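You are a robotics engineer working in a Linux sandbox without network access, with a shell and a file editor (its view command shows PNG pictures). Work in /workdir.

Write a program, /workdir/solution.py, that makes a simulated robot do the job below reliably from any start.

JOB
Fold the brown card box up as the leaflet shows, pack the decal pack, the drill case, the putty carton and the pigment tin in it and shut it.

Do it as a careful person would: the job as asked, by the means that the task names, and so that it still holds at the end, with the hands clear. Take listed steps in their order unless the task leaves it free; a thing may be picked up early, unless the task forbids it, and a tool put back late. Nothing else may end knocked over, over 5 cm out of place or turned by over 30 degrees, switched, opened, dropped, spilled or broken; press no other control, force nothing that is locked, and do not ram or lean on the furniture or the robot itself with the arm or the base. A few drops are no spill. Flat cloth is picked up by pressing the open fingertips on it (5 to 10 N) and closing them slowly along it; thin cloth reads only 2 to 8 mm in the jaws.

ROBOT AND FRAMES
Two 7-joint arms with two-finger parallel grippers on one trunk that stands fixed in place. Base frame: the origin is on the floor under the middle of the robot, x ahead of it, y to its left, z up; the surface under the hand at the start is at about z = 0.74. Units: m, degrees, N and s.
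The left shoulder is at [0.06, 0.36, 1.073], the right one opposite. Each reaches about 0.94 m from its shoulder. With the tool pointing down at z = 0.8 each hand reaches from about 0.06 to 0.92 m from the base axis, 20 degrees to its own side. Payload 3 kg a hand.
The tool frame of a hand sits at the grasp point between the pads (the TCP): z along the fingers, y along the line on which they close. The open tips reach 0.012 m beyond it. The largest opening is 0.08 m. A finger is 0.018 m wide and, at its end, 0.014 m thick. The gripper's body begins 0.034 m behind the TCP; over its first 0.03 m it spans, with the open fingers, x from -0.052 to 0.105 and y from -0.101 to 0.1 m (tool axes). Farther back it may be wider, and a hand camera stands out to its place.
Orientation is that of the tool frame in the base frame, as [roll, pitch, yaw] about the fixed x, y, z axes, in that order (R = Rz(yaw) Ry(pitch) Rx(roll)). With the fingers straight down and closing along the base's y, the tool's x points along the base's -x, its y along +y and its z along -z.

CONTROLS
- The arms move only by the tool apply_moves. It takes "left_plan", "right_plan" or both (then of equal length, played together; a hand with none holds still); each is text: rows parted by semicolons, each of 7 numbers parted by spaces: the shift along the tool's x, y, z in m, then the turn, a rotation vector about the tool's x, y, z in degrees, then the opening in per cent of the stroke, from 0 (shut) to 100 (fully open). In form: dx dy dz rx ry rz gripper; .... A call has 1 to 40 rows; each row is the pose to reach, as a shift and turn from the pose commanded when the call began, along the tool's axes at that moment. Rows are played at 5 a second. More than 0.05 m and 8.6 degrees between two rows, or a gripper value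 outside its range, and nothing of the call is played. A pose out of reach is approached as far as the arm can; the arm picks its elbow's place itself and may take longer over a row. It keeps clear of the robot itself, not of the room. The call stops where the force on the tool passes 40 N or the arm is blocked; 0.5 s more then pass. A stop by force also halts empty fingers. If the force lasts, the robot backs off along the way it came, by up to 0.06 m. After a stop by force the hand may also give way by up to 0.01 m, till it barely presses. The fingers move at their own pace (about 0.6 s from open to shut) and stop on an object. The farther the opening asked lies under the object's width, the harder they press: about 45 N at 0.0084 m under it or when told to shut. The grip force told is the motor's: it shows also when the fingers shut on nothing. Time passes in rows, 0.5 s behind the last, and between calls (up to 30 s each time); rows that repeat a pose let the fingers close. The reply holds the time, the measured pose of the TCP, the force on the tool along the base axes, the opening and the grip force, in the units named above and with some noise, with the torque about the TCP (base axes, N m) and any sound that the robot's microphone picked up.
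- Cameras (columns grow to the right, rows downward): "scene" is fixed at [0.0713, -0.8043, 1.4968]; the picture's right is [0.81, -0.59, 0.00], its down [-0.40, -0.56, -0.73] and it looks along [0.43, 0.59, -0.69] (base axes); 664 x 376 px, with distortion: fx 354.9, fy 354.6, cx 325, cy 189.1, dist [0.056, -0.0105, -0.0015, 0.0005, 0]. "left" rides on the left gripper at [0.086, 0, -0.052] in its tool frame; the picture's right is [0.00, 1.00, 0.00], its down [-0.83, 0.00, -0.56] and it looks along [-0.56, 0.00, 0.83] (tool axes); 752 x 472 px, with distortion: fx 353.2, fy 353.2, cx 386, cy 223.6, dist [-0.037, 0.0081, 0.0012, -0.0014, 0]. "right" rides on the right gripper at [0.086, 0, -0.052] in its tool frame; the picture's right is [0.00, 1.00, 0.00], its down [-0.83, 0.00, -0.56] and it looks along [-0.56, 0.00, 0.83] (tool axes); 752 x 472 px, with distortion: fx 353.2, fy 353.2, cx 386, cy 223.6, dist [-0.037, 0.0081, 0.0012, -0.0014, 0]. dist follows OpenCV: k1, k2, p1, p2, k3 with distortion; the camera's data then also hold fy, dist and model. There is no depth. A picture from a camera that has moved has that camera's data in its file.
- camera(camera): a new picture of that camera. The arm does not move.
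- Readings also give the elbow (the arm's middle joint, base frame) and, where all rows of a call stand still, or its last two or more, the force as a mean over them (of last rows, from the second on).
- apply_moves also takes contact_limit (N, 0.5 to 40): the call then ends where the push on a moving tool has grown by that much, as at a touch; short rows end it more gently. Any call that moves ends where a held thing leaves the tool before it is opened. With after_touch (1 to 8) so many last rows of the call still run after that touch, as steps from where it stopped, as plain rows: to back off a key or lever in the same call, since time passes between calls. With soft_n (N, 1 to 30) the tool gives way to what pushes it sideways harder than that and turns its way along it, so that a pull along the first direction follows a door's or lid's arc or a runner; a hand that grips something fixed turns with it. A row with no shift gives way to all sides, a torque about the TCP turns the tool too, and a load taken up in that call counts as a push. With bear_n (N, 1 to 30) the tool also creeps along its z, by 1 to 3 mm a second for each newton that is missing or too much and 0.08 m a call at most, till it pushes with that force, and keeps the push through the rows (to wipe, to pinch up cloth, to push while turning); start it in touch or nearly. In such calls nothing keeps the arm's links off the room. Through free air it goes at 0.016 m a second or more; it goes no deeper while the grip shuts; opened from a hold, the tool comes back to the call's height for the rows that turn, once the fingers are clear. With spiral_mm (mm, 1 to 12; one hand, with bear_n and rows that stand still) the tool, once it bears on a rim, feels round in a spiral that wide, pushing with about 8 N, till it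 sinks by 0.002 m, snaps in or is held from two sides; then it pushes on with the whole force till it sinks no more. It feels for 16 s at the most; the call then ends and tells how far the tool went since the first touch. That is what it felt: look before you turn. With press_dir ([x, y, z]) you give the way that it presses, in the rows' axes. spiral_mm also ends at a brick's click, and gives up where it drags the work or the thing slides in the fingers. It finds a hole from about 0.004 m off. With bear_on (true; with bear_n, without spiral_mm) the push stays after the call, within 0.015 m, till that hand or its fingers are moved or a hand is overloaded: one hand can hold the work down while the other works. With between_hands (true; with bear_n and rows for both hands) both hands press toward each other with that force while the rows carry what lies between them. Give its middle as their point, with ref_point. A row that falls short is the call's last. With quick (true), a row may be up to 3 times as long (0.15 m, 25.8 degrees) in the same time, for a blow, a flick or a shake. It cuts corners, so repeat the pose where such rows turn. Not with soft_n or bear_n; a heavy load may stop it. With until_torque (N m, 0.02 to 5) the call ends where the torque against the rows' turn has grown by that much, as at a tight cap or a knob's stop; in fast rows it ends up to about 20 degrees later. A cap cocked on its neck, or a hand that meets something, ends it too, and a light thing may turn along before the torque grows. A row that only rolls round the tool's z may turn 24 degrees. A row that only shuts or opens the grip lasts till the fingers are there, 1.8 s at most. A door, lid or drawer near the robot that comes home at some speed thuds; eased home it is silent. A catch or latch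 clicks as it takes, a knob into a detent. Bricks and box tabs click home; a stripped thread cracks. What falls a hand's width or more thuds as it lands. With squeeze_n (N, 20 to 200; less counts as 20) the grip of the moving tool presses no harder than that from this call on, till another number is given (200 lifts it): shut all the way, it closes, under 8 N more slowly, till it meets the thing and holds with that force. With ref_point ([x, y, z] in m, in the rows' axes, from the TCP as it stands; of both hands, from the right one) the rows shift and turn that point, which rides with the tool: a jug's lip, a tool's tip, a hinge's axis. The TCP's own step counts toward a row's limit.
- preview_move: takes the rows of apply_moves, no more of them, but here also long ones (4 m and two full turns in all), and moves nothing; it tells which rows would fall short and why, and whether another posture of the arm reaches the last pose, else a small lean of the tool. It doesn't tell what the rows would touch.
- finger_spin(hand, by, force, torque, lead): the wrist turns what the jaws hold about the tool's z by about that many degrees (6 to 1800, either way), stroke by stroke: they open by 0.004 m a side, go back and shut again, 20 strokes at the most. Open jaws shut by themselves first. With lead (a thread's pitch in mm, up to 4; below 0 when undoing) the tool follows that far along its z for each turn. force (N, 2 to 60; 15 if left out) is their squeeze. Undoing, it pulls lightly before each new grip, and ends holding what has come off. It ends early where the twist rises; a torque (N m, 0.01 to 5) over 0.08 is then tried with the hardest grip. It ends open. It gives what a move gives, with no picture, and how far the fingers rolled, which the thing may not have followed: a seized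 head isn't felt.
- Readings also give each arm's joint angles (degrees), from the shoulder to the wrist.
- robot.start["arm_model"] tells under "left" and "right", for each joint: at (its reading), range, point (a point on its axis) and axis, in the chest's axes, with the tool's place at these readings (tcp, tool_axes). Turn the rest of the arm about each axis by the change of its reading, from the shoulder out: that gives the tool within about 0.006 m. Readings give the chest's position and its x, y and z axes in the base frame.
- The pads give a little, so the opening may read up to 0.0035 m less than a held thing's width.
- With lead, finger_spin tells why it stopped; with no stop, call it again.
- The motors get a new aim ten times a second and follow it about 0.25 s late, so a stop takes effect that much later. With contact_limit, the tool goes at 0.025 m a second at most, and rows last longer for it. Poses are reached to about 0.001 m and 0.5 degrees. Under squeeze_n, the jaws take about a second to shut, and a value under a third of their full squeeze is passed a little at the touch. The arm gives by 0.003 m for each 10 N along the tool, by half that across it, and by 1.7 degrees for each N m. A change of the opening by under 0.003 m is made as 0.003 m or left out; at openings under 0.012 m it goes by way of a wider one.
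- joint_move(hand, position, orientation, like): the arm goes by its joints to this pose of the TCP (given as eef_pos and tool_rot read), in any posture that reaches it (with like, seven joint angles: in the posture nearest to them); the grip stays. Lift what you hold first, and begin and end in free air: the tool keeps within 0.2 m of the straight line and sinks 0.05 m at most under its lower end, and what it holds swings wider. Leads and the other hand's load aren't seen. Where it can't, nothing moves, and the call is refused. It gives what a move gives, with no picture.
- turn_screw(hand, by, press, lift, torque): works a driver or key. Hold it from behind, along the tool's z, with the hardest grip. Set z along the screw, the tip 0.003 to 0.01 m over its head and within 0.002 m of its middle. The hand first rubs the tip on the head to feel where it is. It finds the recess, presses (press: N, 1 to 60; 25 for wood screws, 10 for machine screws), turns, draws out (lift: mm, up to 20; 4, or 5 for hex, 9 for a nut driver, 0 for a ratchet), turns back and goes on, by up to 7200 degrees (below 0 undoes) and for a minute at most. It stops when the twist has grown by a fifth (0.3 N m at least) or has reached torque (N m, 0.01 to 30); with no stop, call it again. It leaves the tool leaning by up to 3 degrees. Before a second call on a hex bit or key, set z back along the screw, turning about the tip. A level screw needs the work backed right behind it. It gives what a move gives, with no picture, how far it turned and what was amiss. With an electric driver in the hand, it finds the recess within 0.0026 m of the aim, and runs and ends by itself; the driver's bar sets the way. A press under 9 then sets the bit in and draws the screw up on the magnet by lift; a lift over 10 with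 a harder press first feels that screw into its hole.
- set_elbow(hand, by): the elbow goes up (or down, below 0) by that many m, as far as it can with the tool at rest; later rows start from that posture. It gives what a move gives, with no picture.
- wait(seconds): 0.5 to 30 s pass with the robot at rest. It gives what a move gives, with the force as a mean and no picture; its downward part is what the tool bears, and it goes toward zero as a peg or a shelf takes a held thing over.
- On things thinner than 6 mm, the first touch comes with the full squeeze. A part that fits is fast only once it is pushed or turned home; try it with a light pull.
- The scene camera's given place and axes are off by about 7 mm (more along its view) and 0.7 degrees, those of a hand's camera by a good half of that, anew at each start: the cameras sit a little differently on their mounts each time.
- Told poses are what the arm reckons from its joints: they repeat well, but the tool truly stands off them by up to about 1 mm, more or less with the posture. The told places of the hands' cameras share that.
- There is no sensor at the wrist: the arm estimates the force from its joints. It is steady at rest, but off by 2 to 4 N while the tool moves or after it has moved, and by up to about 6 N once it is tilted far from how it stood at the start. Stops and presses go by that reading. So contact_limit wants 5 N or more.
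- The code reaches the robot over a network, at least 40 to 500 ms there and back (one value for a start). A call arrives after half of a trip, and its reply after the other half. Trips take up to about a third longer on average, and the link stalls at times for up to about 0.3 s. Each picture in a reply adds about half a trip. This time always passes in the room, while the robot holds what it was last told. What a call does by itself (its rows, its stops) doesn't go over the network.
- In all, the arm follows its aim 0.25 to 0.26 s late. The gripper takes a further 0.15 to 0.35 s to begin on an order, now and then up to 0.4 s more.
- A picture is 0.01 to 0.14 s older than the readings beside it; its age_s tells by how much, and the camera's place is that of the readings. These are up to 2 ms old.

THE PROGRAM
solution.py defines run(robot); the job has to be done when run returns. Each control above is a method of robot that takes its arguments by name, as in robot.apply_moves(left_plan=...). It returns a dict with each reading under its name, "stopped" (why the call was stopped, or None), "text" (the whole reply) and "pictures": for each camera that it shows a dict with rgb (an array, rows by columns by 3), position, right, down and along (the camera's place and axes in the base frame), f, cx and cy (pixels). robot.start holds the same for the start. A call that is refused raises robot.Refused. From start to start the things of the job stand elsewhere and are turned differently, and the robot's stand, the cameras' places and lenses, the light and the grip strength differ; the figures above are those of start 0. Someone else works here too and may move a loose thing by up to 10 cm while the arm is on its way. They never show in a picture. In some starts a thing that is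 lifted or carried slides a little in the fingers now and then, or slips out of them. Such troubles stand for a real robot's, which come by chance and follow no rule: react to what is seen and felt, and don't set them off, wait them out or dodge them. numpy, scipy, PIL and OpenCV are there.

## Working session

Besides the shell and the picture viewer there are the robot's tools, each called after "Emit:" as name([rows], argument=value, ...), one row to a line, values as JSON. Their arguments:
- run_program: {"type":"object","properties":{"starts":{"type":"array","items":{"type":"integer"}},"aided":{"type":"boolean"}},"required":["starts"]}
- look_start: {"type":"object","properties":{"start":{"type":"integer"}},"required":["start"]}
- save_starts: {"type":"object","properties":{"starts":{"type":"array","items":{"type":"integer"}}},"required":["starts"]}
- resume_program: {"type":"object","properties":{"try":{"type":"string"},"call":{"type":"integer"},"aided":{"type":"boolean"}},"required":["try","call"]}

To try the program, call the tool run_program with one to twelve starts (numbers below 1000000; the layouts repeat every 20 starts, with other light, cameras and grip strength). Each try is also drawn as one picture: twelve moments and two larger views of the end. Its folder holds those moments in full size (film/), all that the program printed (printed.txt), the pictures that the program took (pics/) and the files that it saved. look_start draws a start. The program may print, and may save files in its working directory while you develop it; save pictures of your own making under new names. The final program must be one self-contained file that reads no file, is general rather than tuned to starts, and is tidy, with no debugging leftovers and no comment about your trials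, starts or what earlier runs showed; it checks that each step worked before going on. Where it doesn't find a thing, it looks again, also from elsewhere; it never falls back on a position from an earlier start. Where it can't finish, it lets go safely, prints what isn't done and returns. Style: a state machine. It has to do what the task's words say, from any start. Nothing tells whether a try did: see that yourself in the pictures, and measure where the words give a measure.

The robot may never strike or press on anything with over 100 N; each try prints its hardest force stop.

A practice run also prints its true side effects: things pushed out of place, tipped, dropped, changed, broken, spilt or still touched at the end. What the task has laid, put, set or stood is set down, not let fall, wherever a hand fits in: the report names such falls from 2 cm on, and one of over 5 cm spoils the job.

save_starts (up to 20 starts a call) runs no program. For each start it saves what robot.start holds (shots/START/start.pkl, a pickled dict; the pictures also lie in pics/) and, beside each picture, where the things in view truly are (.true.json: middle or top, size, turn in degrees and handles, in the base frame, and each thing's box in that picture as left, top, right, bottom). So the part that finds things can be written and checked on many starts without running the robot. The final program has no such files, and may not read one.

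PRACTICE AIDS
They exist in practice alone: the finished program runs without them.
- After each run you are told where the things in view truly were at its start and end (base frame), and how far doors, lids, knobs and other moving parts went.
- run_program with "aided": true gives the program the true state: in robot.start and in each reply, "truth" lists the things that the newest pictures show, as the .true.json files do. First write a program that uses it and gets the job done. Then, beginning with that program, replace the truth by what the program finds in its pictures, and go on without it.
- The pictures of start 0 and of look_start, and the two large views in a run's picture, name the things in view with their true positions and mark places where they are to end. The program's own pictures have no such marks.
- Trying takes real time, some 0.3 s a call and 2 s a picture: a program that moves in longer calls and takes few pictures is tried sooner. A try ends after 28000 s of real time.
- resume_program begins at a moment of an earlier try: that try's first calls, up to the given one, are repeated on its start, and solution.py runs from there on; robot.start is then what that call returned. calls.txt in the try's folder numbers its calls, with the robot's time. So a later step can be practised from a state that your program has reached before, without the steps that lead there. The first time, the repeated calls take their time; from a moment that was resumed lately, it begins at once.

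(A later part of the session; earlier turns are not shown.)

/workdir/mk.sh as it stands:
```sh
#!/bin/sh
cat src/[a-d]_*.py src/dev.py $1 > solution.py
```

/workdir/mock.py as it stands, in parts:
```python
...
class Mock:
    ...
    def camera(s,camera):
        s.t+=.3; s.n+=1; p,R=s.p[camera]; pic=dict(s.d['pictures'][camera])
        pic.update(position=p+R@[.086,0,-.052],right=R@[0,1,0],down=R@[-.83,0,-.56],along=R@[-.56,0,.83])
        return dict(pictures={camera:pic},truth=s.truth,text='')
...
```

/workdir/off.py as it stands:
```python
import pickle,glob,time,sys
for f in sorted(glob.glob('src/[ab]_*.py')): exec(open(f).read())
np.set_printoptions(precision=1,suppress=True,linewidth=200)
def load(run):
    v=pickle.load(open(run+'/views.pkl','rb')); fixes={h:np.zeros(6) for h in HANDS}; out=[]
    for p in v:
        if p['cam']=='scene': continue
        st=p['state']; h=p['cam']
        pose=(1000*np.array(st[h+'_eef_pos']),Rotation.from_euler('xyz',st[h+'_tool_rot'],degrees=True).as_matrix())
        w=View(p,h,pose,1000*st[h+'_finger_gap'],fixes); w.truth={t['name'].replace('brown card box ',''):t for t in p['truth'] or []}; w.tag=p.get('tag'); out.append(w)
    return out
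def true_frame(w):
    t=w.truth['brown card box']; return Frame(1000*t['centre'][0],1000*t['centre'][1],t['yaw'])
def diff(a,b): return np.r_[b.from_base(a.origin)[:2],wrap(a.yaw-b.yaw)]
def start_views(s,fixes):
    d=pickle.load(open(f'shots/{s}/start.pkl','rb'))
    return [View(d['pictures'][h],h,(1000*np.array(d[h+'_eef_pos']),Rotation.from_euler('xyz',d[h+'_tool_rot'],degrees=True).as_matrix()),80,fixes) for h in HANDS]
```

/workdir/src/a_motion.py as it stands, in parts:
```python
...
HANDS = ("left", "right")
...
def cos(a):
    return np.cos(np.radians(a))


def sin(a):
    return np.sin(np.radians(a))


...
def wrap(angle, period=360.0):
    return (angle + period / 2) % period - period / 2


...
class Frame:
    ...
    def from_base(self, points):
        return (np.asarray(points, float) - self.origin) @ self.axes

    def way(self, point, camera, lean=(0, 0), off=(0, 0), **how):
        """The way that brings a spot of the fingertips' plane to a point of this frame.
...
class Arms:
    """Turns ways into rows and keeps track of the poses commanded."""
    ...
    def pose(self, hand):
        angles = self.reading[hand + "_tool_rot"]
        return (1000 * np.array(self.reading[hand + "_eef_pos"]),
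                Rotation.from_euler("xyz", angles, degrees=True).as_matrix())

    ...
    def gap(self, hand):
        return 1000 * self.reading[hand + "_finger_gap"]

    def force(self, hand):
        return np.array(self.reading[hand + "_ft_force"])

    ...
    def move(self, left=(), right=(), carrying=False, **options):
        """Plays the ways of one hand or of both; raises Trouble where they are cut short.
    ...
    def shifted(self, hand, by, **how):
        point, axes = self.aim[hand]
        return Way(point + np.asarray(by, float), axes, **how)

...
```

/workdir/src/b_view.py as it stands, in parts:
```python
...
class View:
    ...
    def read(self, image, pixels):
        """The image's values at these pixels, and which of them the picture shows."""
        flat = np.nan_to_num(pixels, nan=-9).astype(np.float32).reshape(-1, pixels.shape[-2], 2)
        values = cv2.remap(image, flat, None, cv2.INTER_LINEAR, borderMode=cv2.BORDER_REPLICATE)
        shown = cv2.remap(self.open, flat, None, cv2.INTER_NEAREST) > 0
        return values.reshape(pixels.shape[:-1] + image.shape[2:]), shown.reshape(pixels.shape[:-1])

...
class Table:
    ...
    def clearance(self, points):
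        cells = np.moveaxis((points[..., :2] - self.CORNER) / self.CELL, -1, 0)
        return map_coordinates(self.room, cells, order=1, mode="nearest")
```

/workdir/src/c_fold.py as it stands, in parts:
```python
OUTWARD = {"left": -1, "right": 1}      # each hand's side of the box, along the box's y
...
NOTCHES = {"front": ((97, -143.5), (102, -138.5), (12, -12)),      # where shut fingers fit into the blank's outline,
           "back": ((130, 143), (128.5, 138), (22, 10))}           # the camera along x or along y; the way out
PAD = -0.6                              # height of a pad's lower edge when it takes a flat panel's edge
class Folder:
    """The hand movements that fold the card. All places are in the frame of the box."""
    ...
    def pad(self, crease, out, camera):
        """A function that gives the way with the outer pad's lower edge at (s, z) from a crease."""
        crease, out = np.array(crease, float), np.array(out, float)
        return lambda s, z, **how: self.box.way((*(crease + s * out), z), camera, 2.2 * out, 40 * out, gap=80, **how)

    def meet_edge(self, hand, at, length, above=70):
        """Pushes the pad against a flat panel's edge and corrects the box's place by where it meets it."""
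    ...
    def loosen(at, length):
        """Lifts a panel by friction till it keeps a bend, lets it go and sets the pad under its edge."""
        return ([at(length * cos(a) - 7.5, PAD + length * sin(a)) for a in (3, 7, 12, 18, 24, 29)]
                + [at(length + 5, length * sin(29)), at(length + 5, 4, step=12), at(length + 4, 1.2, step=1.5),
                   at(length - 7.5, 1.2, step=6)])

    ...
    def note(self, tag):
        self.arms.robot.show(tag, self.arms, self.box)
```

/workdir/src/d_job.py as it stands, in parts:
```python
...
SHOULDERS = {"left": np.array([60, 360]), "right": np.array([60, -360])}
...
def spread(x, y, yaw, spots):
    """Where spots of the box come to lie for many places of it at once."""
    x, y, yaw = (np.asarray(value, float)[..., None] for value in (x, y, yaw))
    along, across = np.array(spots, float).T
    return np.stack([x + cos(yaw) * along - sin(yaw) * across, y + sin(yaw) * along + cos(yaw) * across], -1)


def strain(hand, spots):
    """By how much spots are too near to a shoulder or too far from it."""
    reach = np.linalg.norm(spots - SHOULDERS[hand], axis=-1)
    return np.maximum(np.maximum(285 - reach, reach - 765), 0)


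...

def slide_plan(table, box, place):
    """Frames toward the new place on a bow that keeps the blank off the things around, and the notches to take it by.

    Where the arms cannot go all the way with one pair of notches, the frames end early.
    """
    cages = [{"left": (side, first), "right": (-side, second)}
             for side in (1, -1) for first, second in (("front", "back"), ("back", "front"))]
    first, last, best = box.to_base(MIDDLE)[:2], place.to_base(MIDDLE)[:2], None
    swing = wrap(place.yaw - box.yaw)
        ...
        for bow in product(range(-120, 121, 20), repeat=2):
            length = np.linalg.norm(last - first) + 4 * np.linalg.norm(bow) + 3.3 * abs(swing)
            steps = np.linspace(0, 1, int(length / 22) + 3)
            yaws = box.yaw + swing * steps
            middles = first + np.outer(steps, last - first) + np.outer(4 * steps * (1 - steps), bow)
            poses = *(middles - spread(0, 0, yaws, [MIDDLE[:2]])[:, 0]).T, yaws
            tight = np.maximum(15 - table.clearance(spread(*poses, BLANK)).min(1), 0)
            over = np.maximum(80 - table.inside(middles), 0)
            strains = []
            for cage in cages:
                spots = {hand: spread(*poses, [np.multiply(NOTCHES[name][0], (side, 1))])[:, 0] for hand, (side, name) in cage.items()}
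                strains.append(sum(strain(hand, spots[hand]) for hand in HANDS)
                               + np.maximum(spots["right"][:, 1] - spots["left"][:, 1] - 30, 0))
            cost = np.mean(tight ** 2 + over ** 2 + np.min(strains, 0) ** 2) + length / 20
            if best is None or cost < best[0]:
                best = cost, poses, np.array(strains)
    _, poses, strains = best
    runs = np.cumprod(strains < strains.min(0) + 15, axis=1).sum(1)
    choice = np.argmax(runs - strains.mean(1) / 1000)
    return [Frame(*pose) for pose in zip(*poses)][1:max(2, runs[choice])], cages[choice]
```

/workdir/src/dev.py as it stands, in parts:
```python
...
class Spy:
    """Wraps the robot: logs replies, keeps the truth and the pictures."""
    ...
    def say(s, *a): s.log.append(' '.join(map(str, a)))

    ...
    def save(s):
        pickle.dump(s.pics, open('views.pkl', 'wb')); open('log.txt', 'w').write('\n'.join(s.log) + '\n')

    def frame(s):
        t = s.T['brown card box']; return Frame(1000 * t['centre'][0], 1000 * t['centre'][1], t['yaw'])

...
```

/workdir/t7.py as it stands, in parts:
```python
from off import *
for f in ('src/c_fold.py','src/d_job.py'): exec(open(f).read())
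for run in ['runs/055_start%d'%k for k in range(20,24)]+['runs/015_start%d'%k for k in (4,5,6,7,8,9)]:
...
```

```bash
cd /workdir && python3 - <<'E'
s=open('src/d_job.py').read()
a=s.index("            strains = []"); b=s.index("            cost = np.mean(tight ** 2 + over")
s=s[:a]+'''            strains = [cage_strain(table, cage, poses) for cage in cages]
'''+s[b:]
s=s.replace('''def slide_plan(''','''def cage_strain(table, cage, poses):
    """How badly the hands can be in these notches: out of reach, on something that stands by, or under the other arm."""
    spots, total = {}, 0
    for hand, (side, name) in cage.items():
        spot, _, away = np.multiply(NOTCHES[name], (side, 1))
        both = spread(*poses, [spot, spot + away])
        spots[hand] = both[:, 0]
        total = total + strain(hand, spots[hand]) + 4 * np.maximum(28 - table.clearance(both).min(1), 0)
    for hand, other in (HANDS, HANDS[::-1]):
        (x, y), (u, v) = (spots[hand] - SHOULDERS[hand]).T, (spots[other] - SHOULDERS[hand]).T
        total = total + np.maximum(170 - OUTWARD[hand] * (x * v - y * u) / np.hypot(x, y), 0)
    return total


def slide_plan(''')
open('src/d_job.py','w').write(s)
E
python3 t7.py | grep -v wing
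cat > e22.py <<'E'


def run(robot):
    spy = Spy(robot); arms = Arms(spy); f = Folder(arms)
    try:
        arms.aim['left'] = None
        spy.camera(camera='right'); f.box = spy.frame(); arms.aim['left'] = arms.pose('left')
        side = 1
        at = f.pad((side * 91.5, -25), (side, 0), (0, 1))
        def look(tag):
            spy.camera(camera='right'); t = spy.T
            spy.say(tag, 'pad', f.box.from_base(arms.pose('right')[0] + arms.pose('right')[1] @ (0, 40 * sgn, 12)), 'F', f.box.axes.T @ arms.force('right'), 'L', f.box.axes.T @ arms.force('left'),
                    'S+', t.get('right side', {}).get('now'), 'right side' in spy.seen, 'box', f.box.from_base(1000 * np.array(t['brown card box']['centre'])), wrap(t['brown card box']['yaw'] - f.box.yaw))
        sgn = np.sign((f.box.axes.T @ at(0, 0).axes)[0, 1])
        length = 53
        arms.move(right=[at(length + 7, 70), at(length + 7, 16), at(length + 7, 3, step=7)]); look('above')
        arms.move(right=[at(length + 7, PAD, step=1.2)]); look('down')
        for s in (1, -2, -5, -7.5):
            arms.move(right=[at(length + s, PAD, step=5.5)]); look('in %s' % s)
        for a in (1.5, 3, 5, 7, 12, 18):
            arms.move(right=[at(length * cos(a) - 7.5, PAD + length * sin(a))]); look('up %s' % a)
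    except Trouble as e: spy.say(e); f.note('trouble')
    finally: spy.save()
E
./mk.sh e22.py
```

```text
runs/055_start20 [ 416. -226.  166.] edge 235
    tray [ 430 -280  185] room 15 [array([705.]), array([274., 278.])]
       path 27 [ 430. -280.  185.] {'left': (-1, 'front'), 'right': (1, 'back')} 23
    0.5
runs/055_start21 [ 464. -259. -153.] edge 276
    tray [ 485 -290  179] room 15 [array([765.]), array([329., 322.])]
       path 7 [ 485. -290. -181.] {'left': (-1, 'front'), 'right': (1, 'back')} 33
    0.4
runs/055_start22 [ 481. -178.  160.] edge 312
    tray [ 520 -170  182] room 20 [array([703.]), array([407., 371.])]
       path 4 [ 526. -201.  164.] {'left': (1, 'front'), 'right': (-1, 'back')} 36
       path 14 [ 520. -170.  182.] {'left': (-1, 'front'), 'right': (1, 'back')} 44
    0.6
runs/055_start23 [ 437. -297.   -8.] edge 225
    tray [ 490 -180  179] room 17 [array([694.]), array([381., 335.])]
       path 15 [ 497. -280.   68.] {'left': (1, 'back'), 'right': (-1, 'front')} 17
       path 1 [ 498. -275.   72.] {'left': (1, 'back'), 'right': (-1, 'front')} 17
       path 23 [ 479. -185.  163.] {'left': (1, 'front'), 'right': (-1, 'back')} 18
       path 1 [ 486. -199.  164.] {'left': (1, 'front'), 'right': (-1, 'back')} 34
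       path 18 [ 490. -180.  179.] {'left': (-1, 'front'), 'right': (1, 'back')} 13
    1.1
runs/015_start4 [ 448. -187.  165.] edge 285
    tray [ 445 -160  182] room 17 [array([639.]), array([351., 301.])]
       path 1 [ 456. -201.  166.] {'left': (1, 'front'), 'right': (-1, 'back')} 32
       path 29 [ 445. -160.  182.] {'left': (-1, 'front'), 'right': (1, 'back')} 19
    0.6
runs/015_start5 [ 502. -159.  161.] edge 290
    tray [ 500 -210  179] room 17 [array([721.]), array([374., 339.])]
       path 3 [ 502. -207.  163.] {'left': (1, 'front'), 'right': (-1, 'back')} 25
       path 16 [ 500. -210.  179.] {'left': (-1, 'front'), 'right': (1, 'back')} 37
    0.7
runs/015_start6 [ 510. -171. -178.] edge 288
    tray [ 515 -230  185] room 18 [array([730.]), array([372., 362.])]
       path 5 [ 515. -230. -175.] {'left': (-1, 'front'), 'right': (1, 'back')} 26
    0.5
runs/015_start7 [ 478. -149. -168.] edge 290
    tray [ 480 -160  179] room 19 [array([673.]), array([384., 331.])]
       path 4 [ 480. -160. -181.] {'left': (-1, 'front'), 'right': (1, 'back')} 38
    0.6
runs/015_start8 [ 523. -211. -160.] edge 290
    tray [ 535 -190  182] room 19 [array([728.]), array([410., 381.])]
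       path 5 [ 535. -190. -178.] {'left': (-1, 'front'), 'right': (1, 'back')} 52
    0.5
runs/015_start9 [ 402.  -30. -156.] edge 245
    tray [ 450 -100  179] room 17 [array([613.]), array([401., 328.])]
       path 16 [ 450. -100. -181.] {'left': (-1, 'front'), 'right': (1, 'back')} 20
    0.4
```

Emit:
resume_program(try="runs/057_start21", call=13, aided=true)

```text
start 21: the program ran to its end; ended at 43 s after 25 calls; force stops 0; side effects: swap box inner is still touched; swap box right side is still touched; picture: runs/058_start21/film.png
truly, at the start (base frame, m): brown card box middle [0.464, -0.259, 0.741], turned -153.0 degrees; decal pack middle [0.507, 0.065, 0.756], turned -101.0 degrees; brown card box inside top [0.465, -0.261, 0.743], turned -153.0 degrees; drill case middle [0.439, 0.033, 0.756], turned -92.0 degrees; putty carton middle [0.574, 0.047, 0.757], turned -94.0 degrees; pigment tin middle [0.392, 0.105, 0.757], turned -97.0 degrees; brown card box left back ear middle [0.613, -0.294, 0.741], turned to 0.0 degrees (shut 90.0, open 0.0); brown card box back wall middle [0.508, -0.347, 0.741], turned to -0.0 degrees (shut 90.0, open 0.0); brown card box left lid wing middle [0.646, -0.385, 0.741], turned to 0.0 degrees (shut 90.0, open 0.0); box leaflet middle [0.791, -0.256, 0.873], turned -83.0 degrees; brown card box lid middle [0.549, -0.43, 0.741], turned to 0.0 degrees (shut 90.0, open 0.0); brown card box left side middle [0.57, -0.206, 0.741], turned to -0.0 degrees (shut 90.0, open 0.0); brown card box lid flap middle [0.589, -0.509, 0.741], turned to 0.0 degrees (shut 90.0, open 0.0); brown card box right back ear middle [0.402, -0.399, 0.741], turned to 0.0 degrees (shut 90.0, open 0.0); brown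 card box right lid wing middle [0.455, -0.481, 0.741], turned to 0.0 degrees (shut 90.0, open 0.0); supplies board middle [0.482, 0.058, 0.744], turned -97.0 degrees
truly, at the end (base frame, m): brown card box middle [0.495, -0.287, 0.744], turned -174.0 degrees; decal pack middle [0.507, 0.065, 0.756], turned -101.0 degrees; brown card box inside top [0.495, -0.288, 0.746], turned -174.0 degrees; putty carton middle [0.574, 0.047, 0.757], turned -94.0 degrees; pigment tin middle [0.392, 0.105, 0.757], turned -97.0 degrees; brown card box wall top middle [0.481, -0.159, 0.741], turned to 0.5 degrees (shut 90.0, open 0.0); brown card box inner wall middle [0.477, -0.13, 0.741], turned to 1.0 degrees (shut 90.0, open 0.0); brown card box right side middle [0.378, -0.3, 0.749], turned to 10.7 degrees (shut 90.0, open 0.0); brown card box front wall middle [0.484, -0.189, 0.742], turned to -0.6 degrees (shut 90.0, open 0.0); brown card box right front ear middle [0.367, -0.203, 0.747], turned to 0.1 degrees (shut 90.0, open 0.0); brown card box left front ear middle [0.601, -0.177, 0.742], turned to 0.0 degrees (shut 90.0, open 0.0); brown card box right back ear middle [0.389, -0.397, 0.75], turned to 0.0 degrees (shut 90.0, open 0.0); brown card box back wall middle [0.506, -0.384, 0.745], turned to -1.0 degrees (shut 90.0, open 0.0); brown card box left side middle [0.612, -0.274, 0.744], turned to 0.0 degrees (shut 90.0, open 0.0); supplies board middle [0.482, 0.058, 0.744], turned -97.0 degrees; brown card box right lid wing middle [0.41, -0.492, 0.745], turned to 0.0 degrees (shut 90.0, open 0.0)
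truly, parts that move: brown card box left back ear turns from 90 (shut) to 0 (open) degrees: 0 at the start, 0 to 0 on the way, 0 at the end; brown card box back wall turns from 90 (shut) to 0 (open) degrees: -0 at the start, -1 to -0 on the way, -1 at the end; brown card box left lid wing turns from 90 (shut) to 0 (open) degrees: 0 at the start, 0 to 0 on the way, -0 at the end; brown card box lid turns from 90 (shut) to 0 (open) degrees: 0 at the start, 0 to 0 on the way, -0 at the end; brown card box left side turns from 90 (shut) to 0 (open) degrees: -0 at the start, -0 to -0 on the way, 0 at the end; brown card box lid flap turns from 90 (shut) to 0 (open) degrees: 0 at the start, 0 to 0 on the way, 0 at the end; brown card box right back ear turns from 90 (shut) to 0 (open) degrees: 0 at the start, 0 to 0 on the way, 0 at the end; brown card box right lid wing turns from 90 (shut) to 0 (open) degrees: 0 at the start, 0 to 0 on the way, 0 at the end
```

```bash
cd /workdir; for d in $(ls -d runs/058*); do echo $d; grep -v ^fit $d/log.txt | cut -c1-220; done
```

```text
runs/058_start21
above pad [150.7 -24.7   2.2] F [1.2 0.7 0.3] L [ 3.2 -4.1 23.1] S+ 0.0 True box [0. 0. 2.] 0.0
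down pad [151.  -25.1   0.8] F [ 2.6 -1.   5.5] L [ 2.2 -3.7 22. ] S+ 0.0 True box [0. 0. 2.] 0.0
in 1 pad [145.4 -24.8   0.6] F [5.  0.4 7.3] L [ 2.3 -3.5 22. ] S+ 0.0 True box [0. 0. 2.] 0.0
in -2 pad [144.3 -25.    0.4] F [8.  0.  7.7] L [ 1.8 -3.3 21.8] S+ 0.0 True box [0. 0. 2.] 0.0
in -5 pad [143.6 -24.6   0.5] F [14.3  0.7 10.1] L [ 0.9 -3.1 21.3] S+ 0.0 True box [-1.   0.1  1. ] 1.0
in -7.5 pad [141.4 -23.9   0.6] F [15.9  1.5 10.8] L [-0.  -4.8 21. ] S+ 0.0 True box [-3.   0.3  1. ] 1.0
up 1.5 pad [141.1 -23.6   0.5] F [13.3 -0.4  8.1] L [-0.5 -3.8 20.1] S+ 0.0 True box [-4.   0.3  1. ] 1.0
up 3 pad [140.2 -23.4   0.9] F [9.4 2.5 1.9] L [-1.3 -3.2 20. ] S+ 0.1 True box [-4.   0.3  2. ] 1.0
up 5 pad [139.6 -23.2   1.4] F [9.9 4.7 1.9] L [-2.1 -3.  19.7] S+ 0.8 True box [-5.   0.4  2. ] 1.0
up 7 pad [139.6 -23.2   3. ] F [9.9 5.1 0.8] L [-2.  -3.1 19.6] S+ 2.5 True box [-5.   0.4  2. ] 1.0
up 12 pad [138.8 -23.    7.8] F [ 9.4  4.2 -0.6] L [-2.9 -2.9 19. ] S+ 7.4 True box [-5.   0.4  2. ] 1.0
up 18 pad [138.  -23.2  12.8] F [ 9.   3.  -1.2] L [-3.2 -2.3 19.3] S+ 10.7 True box [-6.   0.5  4. ] 1.0
```

```bash
cd /workdir && cat > e22.py <<'E'


def run(robot):
    spy = Spy(robot); arms = Arms(spy); f = Folder(arms)
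    try:
        spy.camera(camera='right'); f.box = B = spy.frame()
        for side in (1, -1):
            at = f.pad((side * 91.5, -25), (side, 0), (0, 1))
            name = 'right side' if side > 0 else 'left side'
            def look(tag):
                spy.camera(camera='right'); t = spy.T
                spy.say(tag, 'pad', B.from_base(arms.pose('right')[0] + arms.pose('right')[1] @ (0, 40 * sgn, 12)), 'F', B.axes.T @ arms.force('right'), 'L', B.axes.T @ arms.force('left'),
                        'S', t.get(name, {}).get('now'), name in spy.seen, 'box', B.from_base(1000 * np.array(t['brown card box']['centre'])), wrap(t['brown card box']['yaw'] - B.yaw), 'edge', B.from_base(1000 * np.array(t[name]['centre'])))
            sgn = side * np.sign((f.box.axes.T @ at(0, 0).axes)[0, 1])
            f.meet_edge('right', at, 53); look('met')
            w = f.loosen(at, 53)
            arms.move(right=w[:3]); look('12')
            arms.move(right=w[3:6]); look('29')
            arms.move(right=w[6:9]); look('off')
            arms.move(right=w[9:]); look('under')
            arms.move(right=[at(62, 2), at(62, 70)])
    except Trouble as e: spy.say(e); f.note('trouble')
    finally: spy.save()
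E
./mk.sh e22.py
```

```text
(no output)
```

Emit:
resume_program(try="runs/057_start21", call=13, aided=true)

```text
start 21: the program ran to its end; ended at 31 s after 2 calls; force stops 1, the hardest at 40 N; side effects: swap box inner is still touched; picture: runs/059_start21/film.png
truly, at the start (base frame, m): brown card box middle [0.464, -0.259, 0.741], turned -153.0 degrees; decal pack middle [0.507, 0.065, 0.756], turned -101.0 degrees; brown card box inside top [0.465, -0.261, 0.743], turned -153.0 degrees; drill case middle [0.439, 0.033, 0.756], turned -92.0 degrees; putty carton middle [0.574, 0.047, 0.757], turned -94.0 degrees; pigment tin middle [0.392, 0.105, 0.757], turned -97.0 degrees; brown card box left back ear middle [0.613, -0.294, 0.741], turned to 0.0 degrees (shut 90.0, open 0.0); brown card box back wall middle [0.508, -0.347, 0.741], turned to -0.0 degrees (shut 90.0, open 0.0); brown card box left lid wing middle [0.646, -0.385, 0.741], turned to 0.0 degrees (shut 90.0, open 0.0); box leaflet middle [0.791, -0.256, 0.873], turned -83.0 degrees; brown card box lid middle [0.549, -0.43, 0.741], turned to 0.0 degrees (shut 90.0, open 0.0); brown card box left side middle [0.57, -0.206, 0.741], turned to -0.0 degrees (shut 90.0, open 0.0); brown card box lid flap middle [0.589, -0.509, 0.741], turned to 0.0 degrees (shut 90.0, open 0.0); brown card box right back ear middle [0.402, -0.399, 0.741], turned to 0.0 degrees (shut 90.0, open 0.0); brown card box right lid wing middle [0.455, -0.481, 0.741], turned to 0.0 degrees (shut 90.0, open 0.0); supplies board middle [0.482, 0.058, 0.744], turned -97.0 degrees
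truly, at the end (base frame, m): brown card box middle [0.489, -0.287, 0.741], turned -175.0 degrees; brown card box inside top [0.489, -0.289, 0.743], turned -175.0 degrees; pigment tin middle [0.392, 0.105, 0.757], turned -97.0 degrees; brown card box wall top middle [0.477, -0.159, 0.742], turned to -0.3 degrees (shut 90.0, open 0.0); brown card box inner wall middle [0.474, -0.13, 0.741], turned to 0.3 degrees (shut 90.0, open 0.0); brown card box right side middle [0.371, -0.298, 0.742], turned to 0.0 degrees (shut 90.0, open 0.0); brown card box front wall middle [0.48, -0.189, 0.742], turned to 0.0 degrees (shut 90.0, open 0.0); brown card box right front ear middle [0.362, -0.201, 0.742], turned to 0.1 degrees (shut 90.0, open 0.0); brown card box right back ear middle [0.381, -0.395, 0.742], turned to 0.0 degrees (shut 90.0, open 0.0); brown card box left front ear middle [0.597, -0.179, 0.742], turned to 0.0 degrees (shut 90.0, open 0.0); brown card box back wall middle [0.498, -0.385, 0.742], turned to 0.0 degrees (shut 90.0, open 0.0); brown card box left side middle [0.607, -0.276, 0.742], turned to 0.0 degrees (shut 90.0, open 0.0); supplies board middle [0.482, 0.058, 0.744], turned -97.0 degrees; brown card box right lid wing middle [0.401, -0.491, 0.742], turned to 0.0 degrees (shut 90.0, open 0.0); brown card box lid middle [0.507, -0.477, 0.742], turned to -0.0 degrees (shut 90.0, open 0.0); brown card box left back ear middle [0.616, -0.373, 0.742], turned to 0.0 degrees (shut 90.0, open 0.0)
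truly, parts that move: brown card box left back ear turns from 90 (shut) to 0 (open) degrees: 0 at the start, 0 to 0 on the way, 0 at the end; brown card box back wall turns from 90 (shut) to 0 (open) degrees: -0 at the start, -0 to -0 on the way, 0 at the end; brown card box left lid wing turns from 90 (shut) to 0 (open) degrees: 0 at the start, 0 to 0 on the way, 0 at the end; brown card box lid turns from 90 (shut) to 0 (open) degrees: 0 at the start, 0 to 0 on the way, -0 at the end; brown card box left side turns from 90 (shut) to 0 (open) degrees: -0 at the start, -0 to -0 on the way, 0 at the end; brown card box lid flap turns from 90 (shut) to 0 (open) degrees: 0 at the start, 0 to 0 on the way, 0 at the end; brown card box right back ear turns from 90 (shut) to 0 (open) degrees: 0 at the start, 0 to 0 on the way, 0 at the end; brown card box right lid wing turns from 90 (shut) to 0 (open) degrees: 0 at the start, 0 to 0 on the way, 0 at the end
```

```bash
cd /workdir; for d in $(ls -d runs/059*); do echo $d; grep -v ^fit $d/log.txt | cut -c1-220; done
```

```text
runs/059_start21
   >> 2 ['stopped in row 15 (right hand): the force on the tool passed its limit at 40 N (the readings are from after the stop); the command']
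a move ended early (stopped in row 15 (right hand): the force on the tool passed its limit at 40 N (the readings are from after the stop))
#2 31s trouble l[1 -134 5] g80 F[0 0 3] r[106 -25 2] g80 F[1 1 0] | box [0. 0. 0.] 
```

```bash
cd /workdir && cat > e22.py <<'E'


def run(robot):
    spy = Spy(robot); arms = Arms(spy); f = Folder(arms)
    try:
        spy.camera(camera='right'); f.box = B = spy.frame()
        arms.move(left=[arms.shifted('left', (0, 0, -10.5), step=2)]); f.note('hold')
        for side in (1, -1):
            at = f.pad((side * 91.5, -30), (side, 0), (0, 1))
            name = 'right side' if side > 0 else 'left side'
            def pad(): return B.from_base(arms.pose('right')[0] + arms.pose('right')[1] @ (0, 40 * sgn, 12))
            def look(tag):
                spy.camera(camera='right'); t = spy.T
                spy.say(tag, 'pad', pad(), 'F', B.axes.T @ arms.force('right'), 'L', B.axes.T @ arms.force('left'),
                        'S', t.get(name, {}).get('now'), name in spy.seen, 'box', B.from_base(1000 * np.array(t['brown card box']['centre'])), wrap(t['brown card box']['yaw'] - B.yaw), 'edge', B.from_base(1000 * np.array(t[name]['centre'])))
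            sgn = side * np.sign((f.box.axes.T @ at(0, 0).axes)[0, 1])
            L = 53
            arms.move(right=[at(L + 7, 70), at(L + 7, 16), at(L + 7, 3, step=7), at(L + 7, -1, step=1.4)]); look('down')
            z = pad()[2] + 0.2
            arms.move(right=[at(L + 7, z), at(L - 4.5, z, step=2.4)]); look('met')
            L = abs(pad()[0]) - 91.5
            w = [at(53 * cos(a) - 53 + L - 4.5, z + 53 * sin(a)) for a in (2, 4.5, 8, 12, 17, 23, 29)]
            arms.move(right=w); look('29')
            arms.move(right=[at(L + 5, 26), at(L + 5, 4, step=12), at(L + 4, z + .4, step=1.5)]); look('off')
            arms.move(right=[at(L - 7.5, z + .4, step=4)]); look('under')
            arms.move(right=[at(62, 2), at(62, 70)])
    except Trouble as e: spy.say(e); f.note('trouble')
    finally: spy.save()
E
./mk.sh e22.py
```

```text
(no output)
```

Emit:
resume_program(try="runs/057_start21", call=13, aided=true)

```text
start 21: the program ran to its end; ended at 30 s after 2 calls; force stops 1, the hardest at 43 N; side effects: swap box inner is still touched; picture: runs/060_start21/film.png
truly, at the start (base frame, m): brown card box middle [0.464, -0.259, 0.741], turned -153.0 degrees; decal pack middle [0.507, 0.065, 0.756], turned -101.0 degrees; brown card box inside top [0.465, -0.261, 0.743], turned -153.0 degrees; drill case middle [0.439, 0.033, 0.756], turned -92.0 degrees; putty carton middle [0.574, 0.047, 0.757], turned -94.0 degrees; pigment tin middle [0.392, 0.105, 0.757], turned -97.0 degrees; brown card box left back ear middle [0.613, -0.294, 0.741], turned to 0.0 degrees (shut 90.0, open 0.0); brown card box back wall middle [0.508, -0.347, 0.741], turned to -0.0 degrees (shut 90.0, open 0.0); brown card box left lid wing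 middle [0.646, -0.385, 0.741], turned to 0.0 degrees (shut 90.0, open 0.0); box leaflet middle [0.791, -0.256, 0.873], turned -83.0 degrees; brown card box lid middle [0.549, -0.43, 0.741], turned to 0.0 degrees (shut 90.0, open 0.0); brown card box left side middle [0.57, -0.206, 0.741], turned to -0.0 degrees (shut 90.0, open 0.0); brown card box lid flap middle [0.589, -0.509, 0.741], turned to 0.0 degrees (shut 90.0, open 0.0); brown card box right back ear middle [0.402, -0.399, 0.741], turned to 0.0 degrees (shut 90.0, open 0.0); brown card box right lid wing middle [0.455, -0.481, 0.741], turned to 0.0 degrees (shut 90.0, open 0.0); supplies board middle [0.482, 0.058, 0.744], turned -97.0 degrees
truly, at the end (base frame, m): brown card box middle [0.489, -0.287, 0.742], turned -175.0 degrees; brown card box inside top [0.489, -0.289, 0.743], turned -175.0 degrees; drill case middle [0.439, 0.033, 0.756], turned -92.0 degrees; pigment tin middle [0.392, 0.105, 0.757], turned -97.0 degrees; brown card box wall top middle [0.477, -0.159, 0.742], turned to -0.4 degrees (shut 90.0, open 0.0); brown card box inner wall middle [0.474, -0.13, 0.741], turned to 0.4 degrees (shut 90.0, open 0.0); brown card box front wall middle [0.48, -0.189, 0.742], turned to -0.0 degrees (shut 90.0, open 0.0); brown card box left front ear middle [0.597, -0.178, 0.742], turned to 0.0 degrees (shut 90.0, open 0.0); brown card box right front ear middle [0.362, -0.201, 0.742], turned to 0.1 degrees (shut 90.0, open 0.0); brown card box left side middle [0.607, -0.276, 0.742], turned to 0.0 degrees (shut 90.0, open 0.0); brown card box right side middle [0.371, -0.298, 0.742], turned to 0.0 degrees (shut 90.0, open 0.0); supplies board middle [0.482, 0.058, 0.744], turned -97.0 degrees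; brown card box back wall middle [0.498, -0.385, 0.741], turned to 0.0 degrees (shut 90.0, open 0.0); brown card box lid middle [0.507, -0.477, 0.741], turned to 0.0 degrees (shut 90.0, open 0.0); brown card box right back ear middle [0.381, -0.395, 0.742], turned to 0.0 degrees (shut 90.0, open 0.0); brown card box left back ear middle [0.616, -0.373, 0.742], turned to 0.0 degrees (shut 90.0, open 0.0)
truly, parts that move: brown card box left back ear turns from 90 (shut) to 0 (open) degrees: 0 at the start, 0 to 0 on the way, 0 at the end; brown card box back wall turns from 90 (shut) to 0 (open) degrees: -0 at the start, -0 to -0 on the way, 0 at the end; brown card box left lid wing turns from 90 (shut) to 0 (open) degrees: 0 at the start, 0 to 0 on the way, 0 at the end; brown card box lid turns from 90 (shut) to 0 (open) degrees: 0 at the start, 0 to 0 on the way, 0 at the end; brown card box left side turns from 90 (shut) to 0 (open) degrees: -0 at the start, -0 to -0 on the way, 0 at the end; brown card box lid flap turns from 90 (shut) to 0 (open) degrees: 0 at the start, 0 to 0 on the way, 0 at the end; brown card box right back ear turns from 90 (shut) to 0 (open) degrees: 0 at the start, 0 to 0 on the way, 0 at the end; brown card box right lid wing turns from 90 (shut) to 0 (open) degrees: 0 at the start, 0 to 0 on the way, 0 at the end
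```

```bash
cd /workdir; for d in $(ls -d runs/060*); do echo $d; grep -v ^fit $d/log.txt | cut -c1-220; done
```

```text
runs/060_start21
   >> 2 ['stopped in row 6 (left hand): the force on the tool passed its limit at 43 N (the readings are from after the stop); the commanded']
a move ended early (stopped in row 6 (left hand): the force on the tool passed its limit at 43 N (the readings are from after the stop))
#2 30s trouble l[1 -134 5] g80 F[-2 0 2] r[0 113 200] g80 F[1 1 1] | box [0. 0. 0.] 
```

```bash
cd /workdir && sed -i 's/(0, 0, -10.5)/(0, 0, -2)/' e22.py && ./mk.sh e22.py
```

```text
(no output)
```

Emit:
resume_program(try="runs/057_start21", call=13, aided=true)

```text
start 21: the program ran to its end; ended at 54 s after 24 calls; force stops 0; side effects: swap box inner is still touched; picture: runs/061_start21/film.png
truly, at the start (base frame, m): brown card box middle [0.464, -0.259, 0.741], turned -153.0 degrees; decal pack middle [0.507, 0.065, 0.756], turned -101.0 degrees; brown card box inside top [0.465, -0.261, 0.743], turned -153.0 degrees; drill case middle [0.439, 0.033, 0.756], turned -92.0 degrees; putty carton middle [0.574, 0.047, 0.757], turned -94.0 degrees; pigment tin middle [0.392, 0.105, 0.757], turned -97.0 degrees; brown card box left back ear middle [0.613, -0.294, 0.741], turned to 0.0 degrees (shut 90.0, open 0.0); brown card box back wall middle [0.508, -0.347, 0.741], turned to -0.0 degrees (shut 90.0, open 0.0); brown card box left lid wing middle [0.646, -0.385, 0.741], turned to 0.0 degrees (shut 90.0, open 0.0); box leaflet middle [0.791, -0.256, 0.873], turned -83.0 degrees; brown card box lid middle [0.549, -0.43, 0.741], turned to 0.0 degrees (shut 90.0, open 0.0); brown card box left side middle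 [0.57, -0.206, 0.741], turned to -0.0 degrees (shut 90.0, open 0.0); brown card box lid flap middle [0.589, -0.509, 0.741], turned to 0.0 degrees (shut 90.0, open 0.0); brown card box right back ear middle [0.402, -0.399, 0.741], turned to 0.0 degrees (shut 90.0, open 0.0); brown card box right lid wing middle [0.455, -0.481, 0.741], turned to 0.0 degrees (shut 90.0, open 0.0); supplies board middle [0.482, 0.058, 0.744], turned -97.0 degrees
truly, at the end (base frame, m): brown card box middle [0.489, -0.289, 0.742], turned -175.0 degrees; brown card box inside top [0.489, -0.291, 0.743], turned -175.0 degrees; drill case middle [0.439, 0.033, 0.756], turned -92.0 degrees; putty carton middle [0.574, 0.047, 0.757], turned -94.0 degrees; pigment tin middle [0.392, 0.105, 0.757], turned -97.0 degrees; brown card box wall top middle [0.478, -0.161, 0.741], turned to -0.7 degrees (shut 90.0, open 0.0); brown card box inner wall middle [0.475, -0.132, 0.741], turned to 0.9 degrees (shut 90.0, open 0.0); brown card box front wall middle [0.481, -0.191, 0.741], turned to -0.0 degrees (shut 90.0, open 0.0); brown card box left side middle [0.607, -0.278, 0.744], turned to 5.1 degrees (shut 90.0, open 0.0); brown card box left front ear middle [0.598, -0.181, 0.744], turned to 0.0 degrees (shut 90.0, open 0.0); brown card box right front ear middle [0.363, -0.202, 0.742], turned to 0.1 degrees (shut 90.0, open 0.0); brown card box left back ear middle [0.615, -0.376, 0.744], turned to 0.1 degrees (shut 90.0, open 0.0); brown card box right side middle [0.372, -0.299, 0.742], turned to 0.0 degrees (shut 90.0, open 0.0); box leaflet middle [0.791, -0.256, 0.873], turned -83.0 degrees; brown card box back wall middle [0.498, -0.387, 0.742], turned to -0.0 degrees (shut 90.0, open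 0.0); supplies board middle [0.482, 0.058, 0.744], turned -97.0 degrees
truly, parts that move: brown card box left back ear turns from 90 (shut) to 0 (open) degrees: 0 at the start, 0 to 0.1 on the way, 0.1 at the end; brown card box back wall turns from 90 (shut) to 0 (open) degrees: -0 at the start, -0.3 to -0 on the way, -0 at the end; brown card box left lid wing turns from 90 (shut) to 0 (open) degrees: 0 at the start, 0 to 0.1 on the way, 0.1 at the end; brown card box lid turns from 90 (shut) to 0 (open) degrees: 0 at the start, 0 to 0.3 on the way, 0 at the end; brown card box left side turns from 90 (shut) to 0 (open) degrees: -0 at the start, -0 to 6.8 on the way, 5.1 at the end; brown card box lid flap turns from 90 (shut) to 0 (open) degrees: 0 at the start, 0 to 0 on the way, 0 at the end; brown card box right back ear turns from 90 (shut) to 0 (open) degrees: 0 at the start, 0 to 1.2 on the way, 1.2 at the end; brown card box right lid wing turns from 90 (shut) to 0 (open) degrees: 0 at the start, 0 to 0.1 on the way, 0.1 at the end
```

```bash
cd /workdir; for d in $(ls -d runs/061*); do echo $d; grep -v ^fit $d/log.txt | cut -c1-220; done
```

```text
runs/061_start21
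#2 29s hold l[1 -134 4] g80 F[3 -5 26] r[0 113 201] g80 F[2 0 0] | box [0. 0. 0.] 
down pad [150.2 -29.6   0.7] F [1.2 1.3 6.8] L [ 3.3 -4.8 26. ] S 0.0 True box [0. 0. 2.] 0.0 edge [118.5   0.7   2. ]
met pad [143.7 -29.3   0.6] F [11.3  0.6  5.6] L [ 2.8 -5.  25.9] S -0.0 True box [-1.   0.1  2. ] 1.0 edge [117.6   1.8   1. ]
29 pad [131.2 -28.9  25.8] F [ 1.3 -0.2  0.8] L [-0.7 -4.3 24.9] S -0.2 True box [-4.   0.3  2. ] 1.0 edge [113.7   3.1   2. ]
off pad [146.5 -29.7   0.7] F [-0.2  1.3  2.6] L [-0.6 -4.  25. ] S -0.2 True box [-4.   0.3  2. ] 1.0 edge [113.7   3.1   2. ]
under pad [139.8 -29.5   0.6] F [10.1  0.5  4.7] L [-1.7 -3.7 24.7] S -0.0 True box [-4.9  1.4  2. ] 1.0 edge [112.7   3.2   1. ]
down pad [-152.7  -29.4    0.7] F [1.7 0.3 4.4] L [-1.8 -3.2 24.4] S 0.0 True box [-4.9  1.4  1. ] 1.0 edge [-122.6   -1.3    2. ]
met pad [-145.8  -27.3    3.3] F [-9.4  4.9 -0.4] L [ 0.1 -2.5 25.3] S 2.6 True box [-1.9  1.2  2. ] 1.0 edge [-120.4    0.5    3. ]
29 pad [-135.5  -29.9   25.9] F [1.6 0.7 0.8] L [-0.4 -2.3 24.8] S 4.2 True box [-0.8  2.1  2. ] 0.0 edge [-119.3    1.4    3. ]
off pad [-150.6  -29.3    0.8] F [0.8 0.5 0.3] L [ 0.3 -2.  25. ] S 4.2 True box [-0.8  2.1  2. ] 0.0 edge [-119.3    1.4    3. ]
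under pad [-143.7  -28.8    4.6] F [-8.9  2.1  1.4] L [ 1.1 -1.8 25.6] S 6.8 True box [0.2 2.  2. ] 0.0 edge [-118.3    1.3    5. ]
```

```bash
cd /workdir && cat > e22.py <<'E'


def run(robot):
    spy = Spy(robot); arms = Arms(spy); f = Folder(arms)
    try:
        spy.camera(camera='right'); f.box = B = spy.frame()
        for side in (1, -1):
            out = np.array([side, 0.])
            def at(s, z, lean=2.2, gap=80, **how): return B.way((side * (91.5 + s), -25, z), (0, 1), lean * out, gap / 2 * out, gap=gap, **how)
            name = 'right side' if side > 0 else 'left side'
            def pad(): return B.from_base(arms.pose('right')[0] + arms.pose('right')[1] @ (0, arms.gap('right') / 2 * sgn, 12))
            def look(tag):
                spy.camera(camera='right'); t = spy.T
                spy.say(tag, 'pad', pad(), 'g%.1f' % arms.gap('right'), 'F', B.axes.T @ arms.force('right'), 'L', B.axes.T @ arms.force('left'),
                        'S', t.get(name, {}).get('now'), name in spy.seen, 'box', B.from_base(1000 * np.array(t['brown card box']['centre'])), wrap(t['brown card box']['yaw'] - B.yaw), 'edge', B.from_base(1000 * np.array(t[name]['centre'])))
            sgn = side * np.sign((f.box.axes.T @ at(0, 0).axes)[0, 1])
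            L = 53
            arms.move(right=[at(L + 7, 70), at(L + 7, 16), at(L + 7, 3, step=7), at(L + 7, -1, step=1.4)]); look('down')
            z = pad()[2] + 0.2
            arms.move(right=[at(L + 7, z), at(L - 3, z, step=2.4)]); look('met')
            L = abs(pad()[0]) - 91.5
            arms.move(right=[at(L - 3, z - 4.4, 0.5, step=1.5), at(L - 4, z - 4.4, 0.5, 76.5, rest=2)]); look('press')
            def up(a, gap):
                h = 53 * sin(a)
                return at(L - 4 - 53 * (1 - cos(a)), z - 4.4 + h, 0.5 - np.degrees(np.arcsin(h / (gap + 14))), gap)
            arms.move(right=[up(a, g) for a, g in ((2, 76.5), (5, 73), (8, 73), (12, 69.5))]); look('12')
            arms.move(right=[up(a, g) for a, g in ((16, 69.5), (20, 66), (25, 66), (30, 62.5))]); look('30')
            arms.move(right=[at(L + 3, 27, -8, 80), at(L + 5, 26), at(L + 5, 4, step=12), at(L + 4, z + .4, step=1.5)]); look('off')
            arms.move(right=[at(62, 2), at(62, 70)])
    except Trouble as e: spy.say(e); f.note('trouble')
    finally: spy.save()
E
./mk.sh e22.py
```

```text
(no output)
```

Emit:
resume_program(try="runs/057_start21", call=13, aided=true)

```text
start 21: the program ran to its end; ended at 41 s after 12 calls; force stops 1, the hardest at 40 N; side effects: swap box is still touched; swap box inner is still touched; picture: runs/062_start21/film.png
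truly, at the start (base frame, m): brown card box middle [0.464, -0.259, 0.741], turned -153.0 degrees; decal pack middle [0.507, 0.065, 0.756], turned -101.0 degrees; brown card box inside top [0.465, -0.261, 0.743], turned -153.0 degrees; drill case middle [0.439, 0.033, 0.756], turned -92.0 degrees; putty carton middle [0.574, 0.047, 0.757], turned -94.0 degrees; pigment tin middle [0.392, 0.105, 0.757], turned -97.0 degrees; brown card box left back ear middle [0.613, -0.294, 0.741], turned to 0.0 degrees (shut 90.0, open 0.0); brown card box back wall middle [0.508, -0.347, 0.741], turned to -0.0 degrees (shut 90.0, open 0.0); brown card box left lid wing middle [0.646, -0.385, 0.741], turned to 0.0 degrees (shut 90.0, open 0.0); box leaflet middle [0.791, -0.256, 0.873], turned -83.0 degrees; brown card box lid middle [0.549, -0.43, 0.741], turned to 0.0 degrees (shut 90.0, open 0.0); brown card box left side middle [0.57, -0.206, 0.741], turned to -0.0 degrees (shut 90.0, open 0.0); brown card box lid flap middle [0.589, -0.509, 0.741], turned to 0.0 degrees (shut 90.0, open 0.0); brown card box right back ear middle [0.402, -0.399, 0.741], turned to 0.0 degrees (shut 90.0, open 0.0); brown card box right lid wing middle [0.455, -0.481, 0.741], turned to 0.0 degrees (shut 90.0, open 0.0); supplies board middle [0.482, 0.058, 0.744], turned -97.0 degrees
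truly, at the end (base frame, m): brown card box middle [0.494, -0.287, 0.741], turned -174.0 degrees; brown card box inside top [0.494, -0.288, 0.743], turned -174.0 degrees; brown card box wall top middle [0.48, -0.159, 0.742], turned to -0.4 degrees (shut 90.0, open 0.0); brown card box inner wall middle [0.477, -0.13, 0.741], turned to 0.3 degrees (shut 90.0, open 0.0); brown card box right side middle [0.377, -0.299, 0.746], turned to 9.8 degrees (shut 90.0, open 0.0); brown card box front wall middle [0.483, -0.189, 0.742], turned to 0.0 degrees (shut 90.0, open 0.0); brown card box right front ear middle [0.366, -0.202, 0.746], turned to 0.1 degrees (shut 90.0, open 0.0); brown card box right back ear middle [0.387, -0.396, 0.746], turned to 0.0 degrees (shut 90.0, open 0.0); brown card box left front ear middle [0.601, -0.177, 0.742], turned to 0.0 degrees (shut 90.0, open 0.0); brown card box back wall middle [0.505, -0.384, 0.741], turned to 0.0 degrees (shut 90.0, open 0.0); brown card box left side middle [0.611, -0.274, 0.742], turned to 0.0 degrees (shut 90.0, open 0.0); supplies board middle [0.482, 0.058, 0.744], turned -97.0 degrees; brown card box right lid wing middle [0.409, -0.491, 0.742], turned to 0.0 degrees (shut 90.0, open 0.0); brown card box lid middle [0.515, -0.477, 0.742], turned to 0.0 degrees (shut 90.0, open 0.0); brown card box left back ear middle [0.622, -0.371, 0.742], turned to 0.1 degrees (shut 90.0, open 0.0); brown card box left lid wing middle [0.621, -0.468, 0.742], turned to -0.0 degrees (shut 90.0, open 0.0)
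truly, parts that move: brown card box left back ear turns from 90 (shut) to 0 (open) degrees: 0 at the start, 0 to 0.1 on the way, 0.1 at the end; brown card box back wall turns from 90 (shut) to 0 (open) degrees: -0 at the start, -0 to -0 on the way, 0 at the end; brown card box left lid wing turns from 90 (shut) to 0 (open) degrees: 0 at the start, 0 to 0 on the way, -0 at the end; brown card box lid turns from 90 (shut) to 0 (open) degrees: 0 at the start, 0 to 0 on the way, 0 at the end; brown card box left side turns from 90 (shut) to 0 (open) degrees: -0 at the start, -0 to -0 on the way, 0 at the end; brown card box lid flap turns from 90 (shut) to 0 (open) degrees: 0 at the start, 0 to 0 on the way, 0 at the end; brown card box right back ear turns from 90 (shut) to 0 (open) degrees: 0 at the start, 0 to 0 on the way, 0 at the end; brown card box right lid wing turns from 90 (shut) to 0 (open) degrees: 0 at the start, 0 to 0 on the way, 0 at the end
```

```bash
cd /workdir; for d in $(ls -d runs/062*); do echo $d; grep -v ^fit $d/log.txt | cut -c1-220; done
```

```text
runs/062_start21
down pad [150.5 -24.7   0.6] g80.0 F [-0.2  0.6  6.9] L [ 2.2 -3.4 21.8] S 0.0 True box [0. 0. 2.] 0.0 edge [118.5   0.7   2. ]
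met pad [143.9 -24.4   0.6] g80.0 F [10.9 -0.5  6.1] L [ 1.5 -3.  21.5] S -0.0 True box [-1.   0.1  2. ] 1.0 edge [117.6   1.8   1. ]
press pad [142.4 -23.7   0.9] g79.8 F [14.4  1.7 18.9] L [ 0.2 -2.1 20.8] S 0.0 True box [-2.   0.2  1. ] 1.0 edge [116.6   1.8   1. ]
12 pad [141.2 -23.8  10.7] g74.7 F [ 8.9  2.8 14.5] L [ 0.6 -2.6 20.8] S 10.9 True box [-2.   0.2  1. ] 1.0 edge [115.6   1.9   7. ]
30 pad [135.1 -24.3  27.6] g67.3 F [12.9  1.7 21. ] L [ 0.2 -1.8 20.5] S 30.7 True box [-2.   0.2  1. ] 1.0 edge [112.6   2.2  15. ]
   >> 12 ['stopped in row 2 (right hand): the force on the tool passed its limit at 40 N (the readings are from after the stop); the commande']
a move ended early (stopped in row 2 (right hand): the force on the tool passed its limit at 40 N (the readings are from after the stop))
#12 41s trouble l[0 -134 5] g80 F[-1 0 0] r[104 -24 19] g79 F[4 1 8] S+=10 | box [-5. 0.4 1. ] 
```

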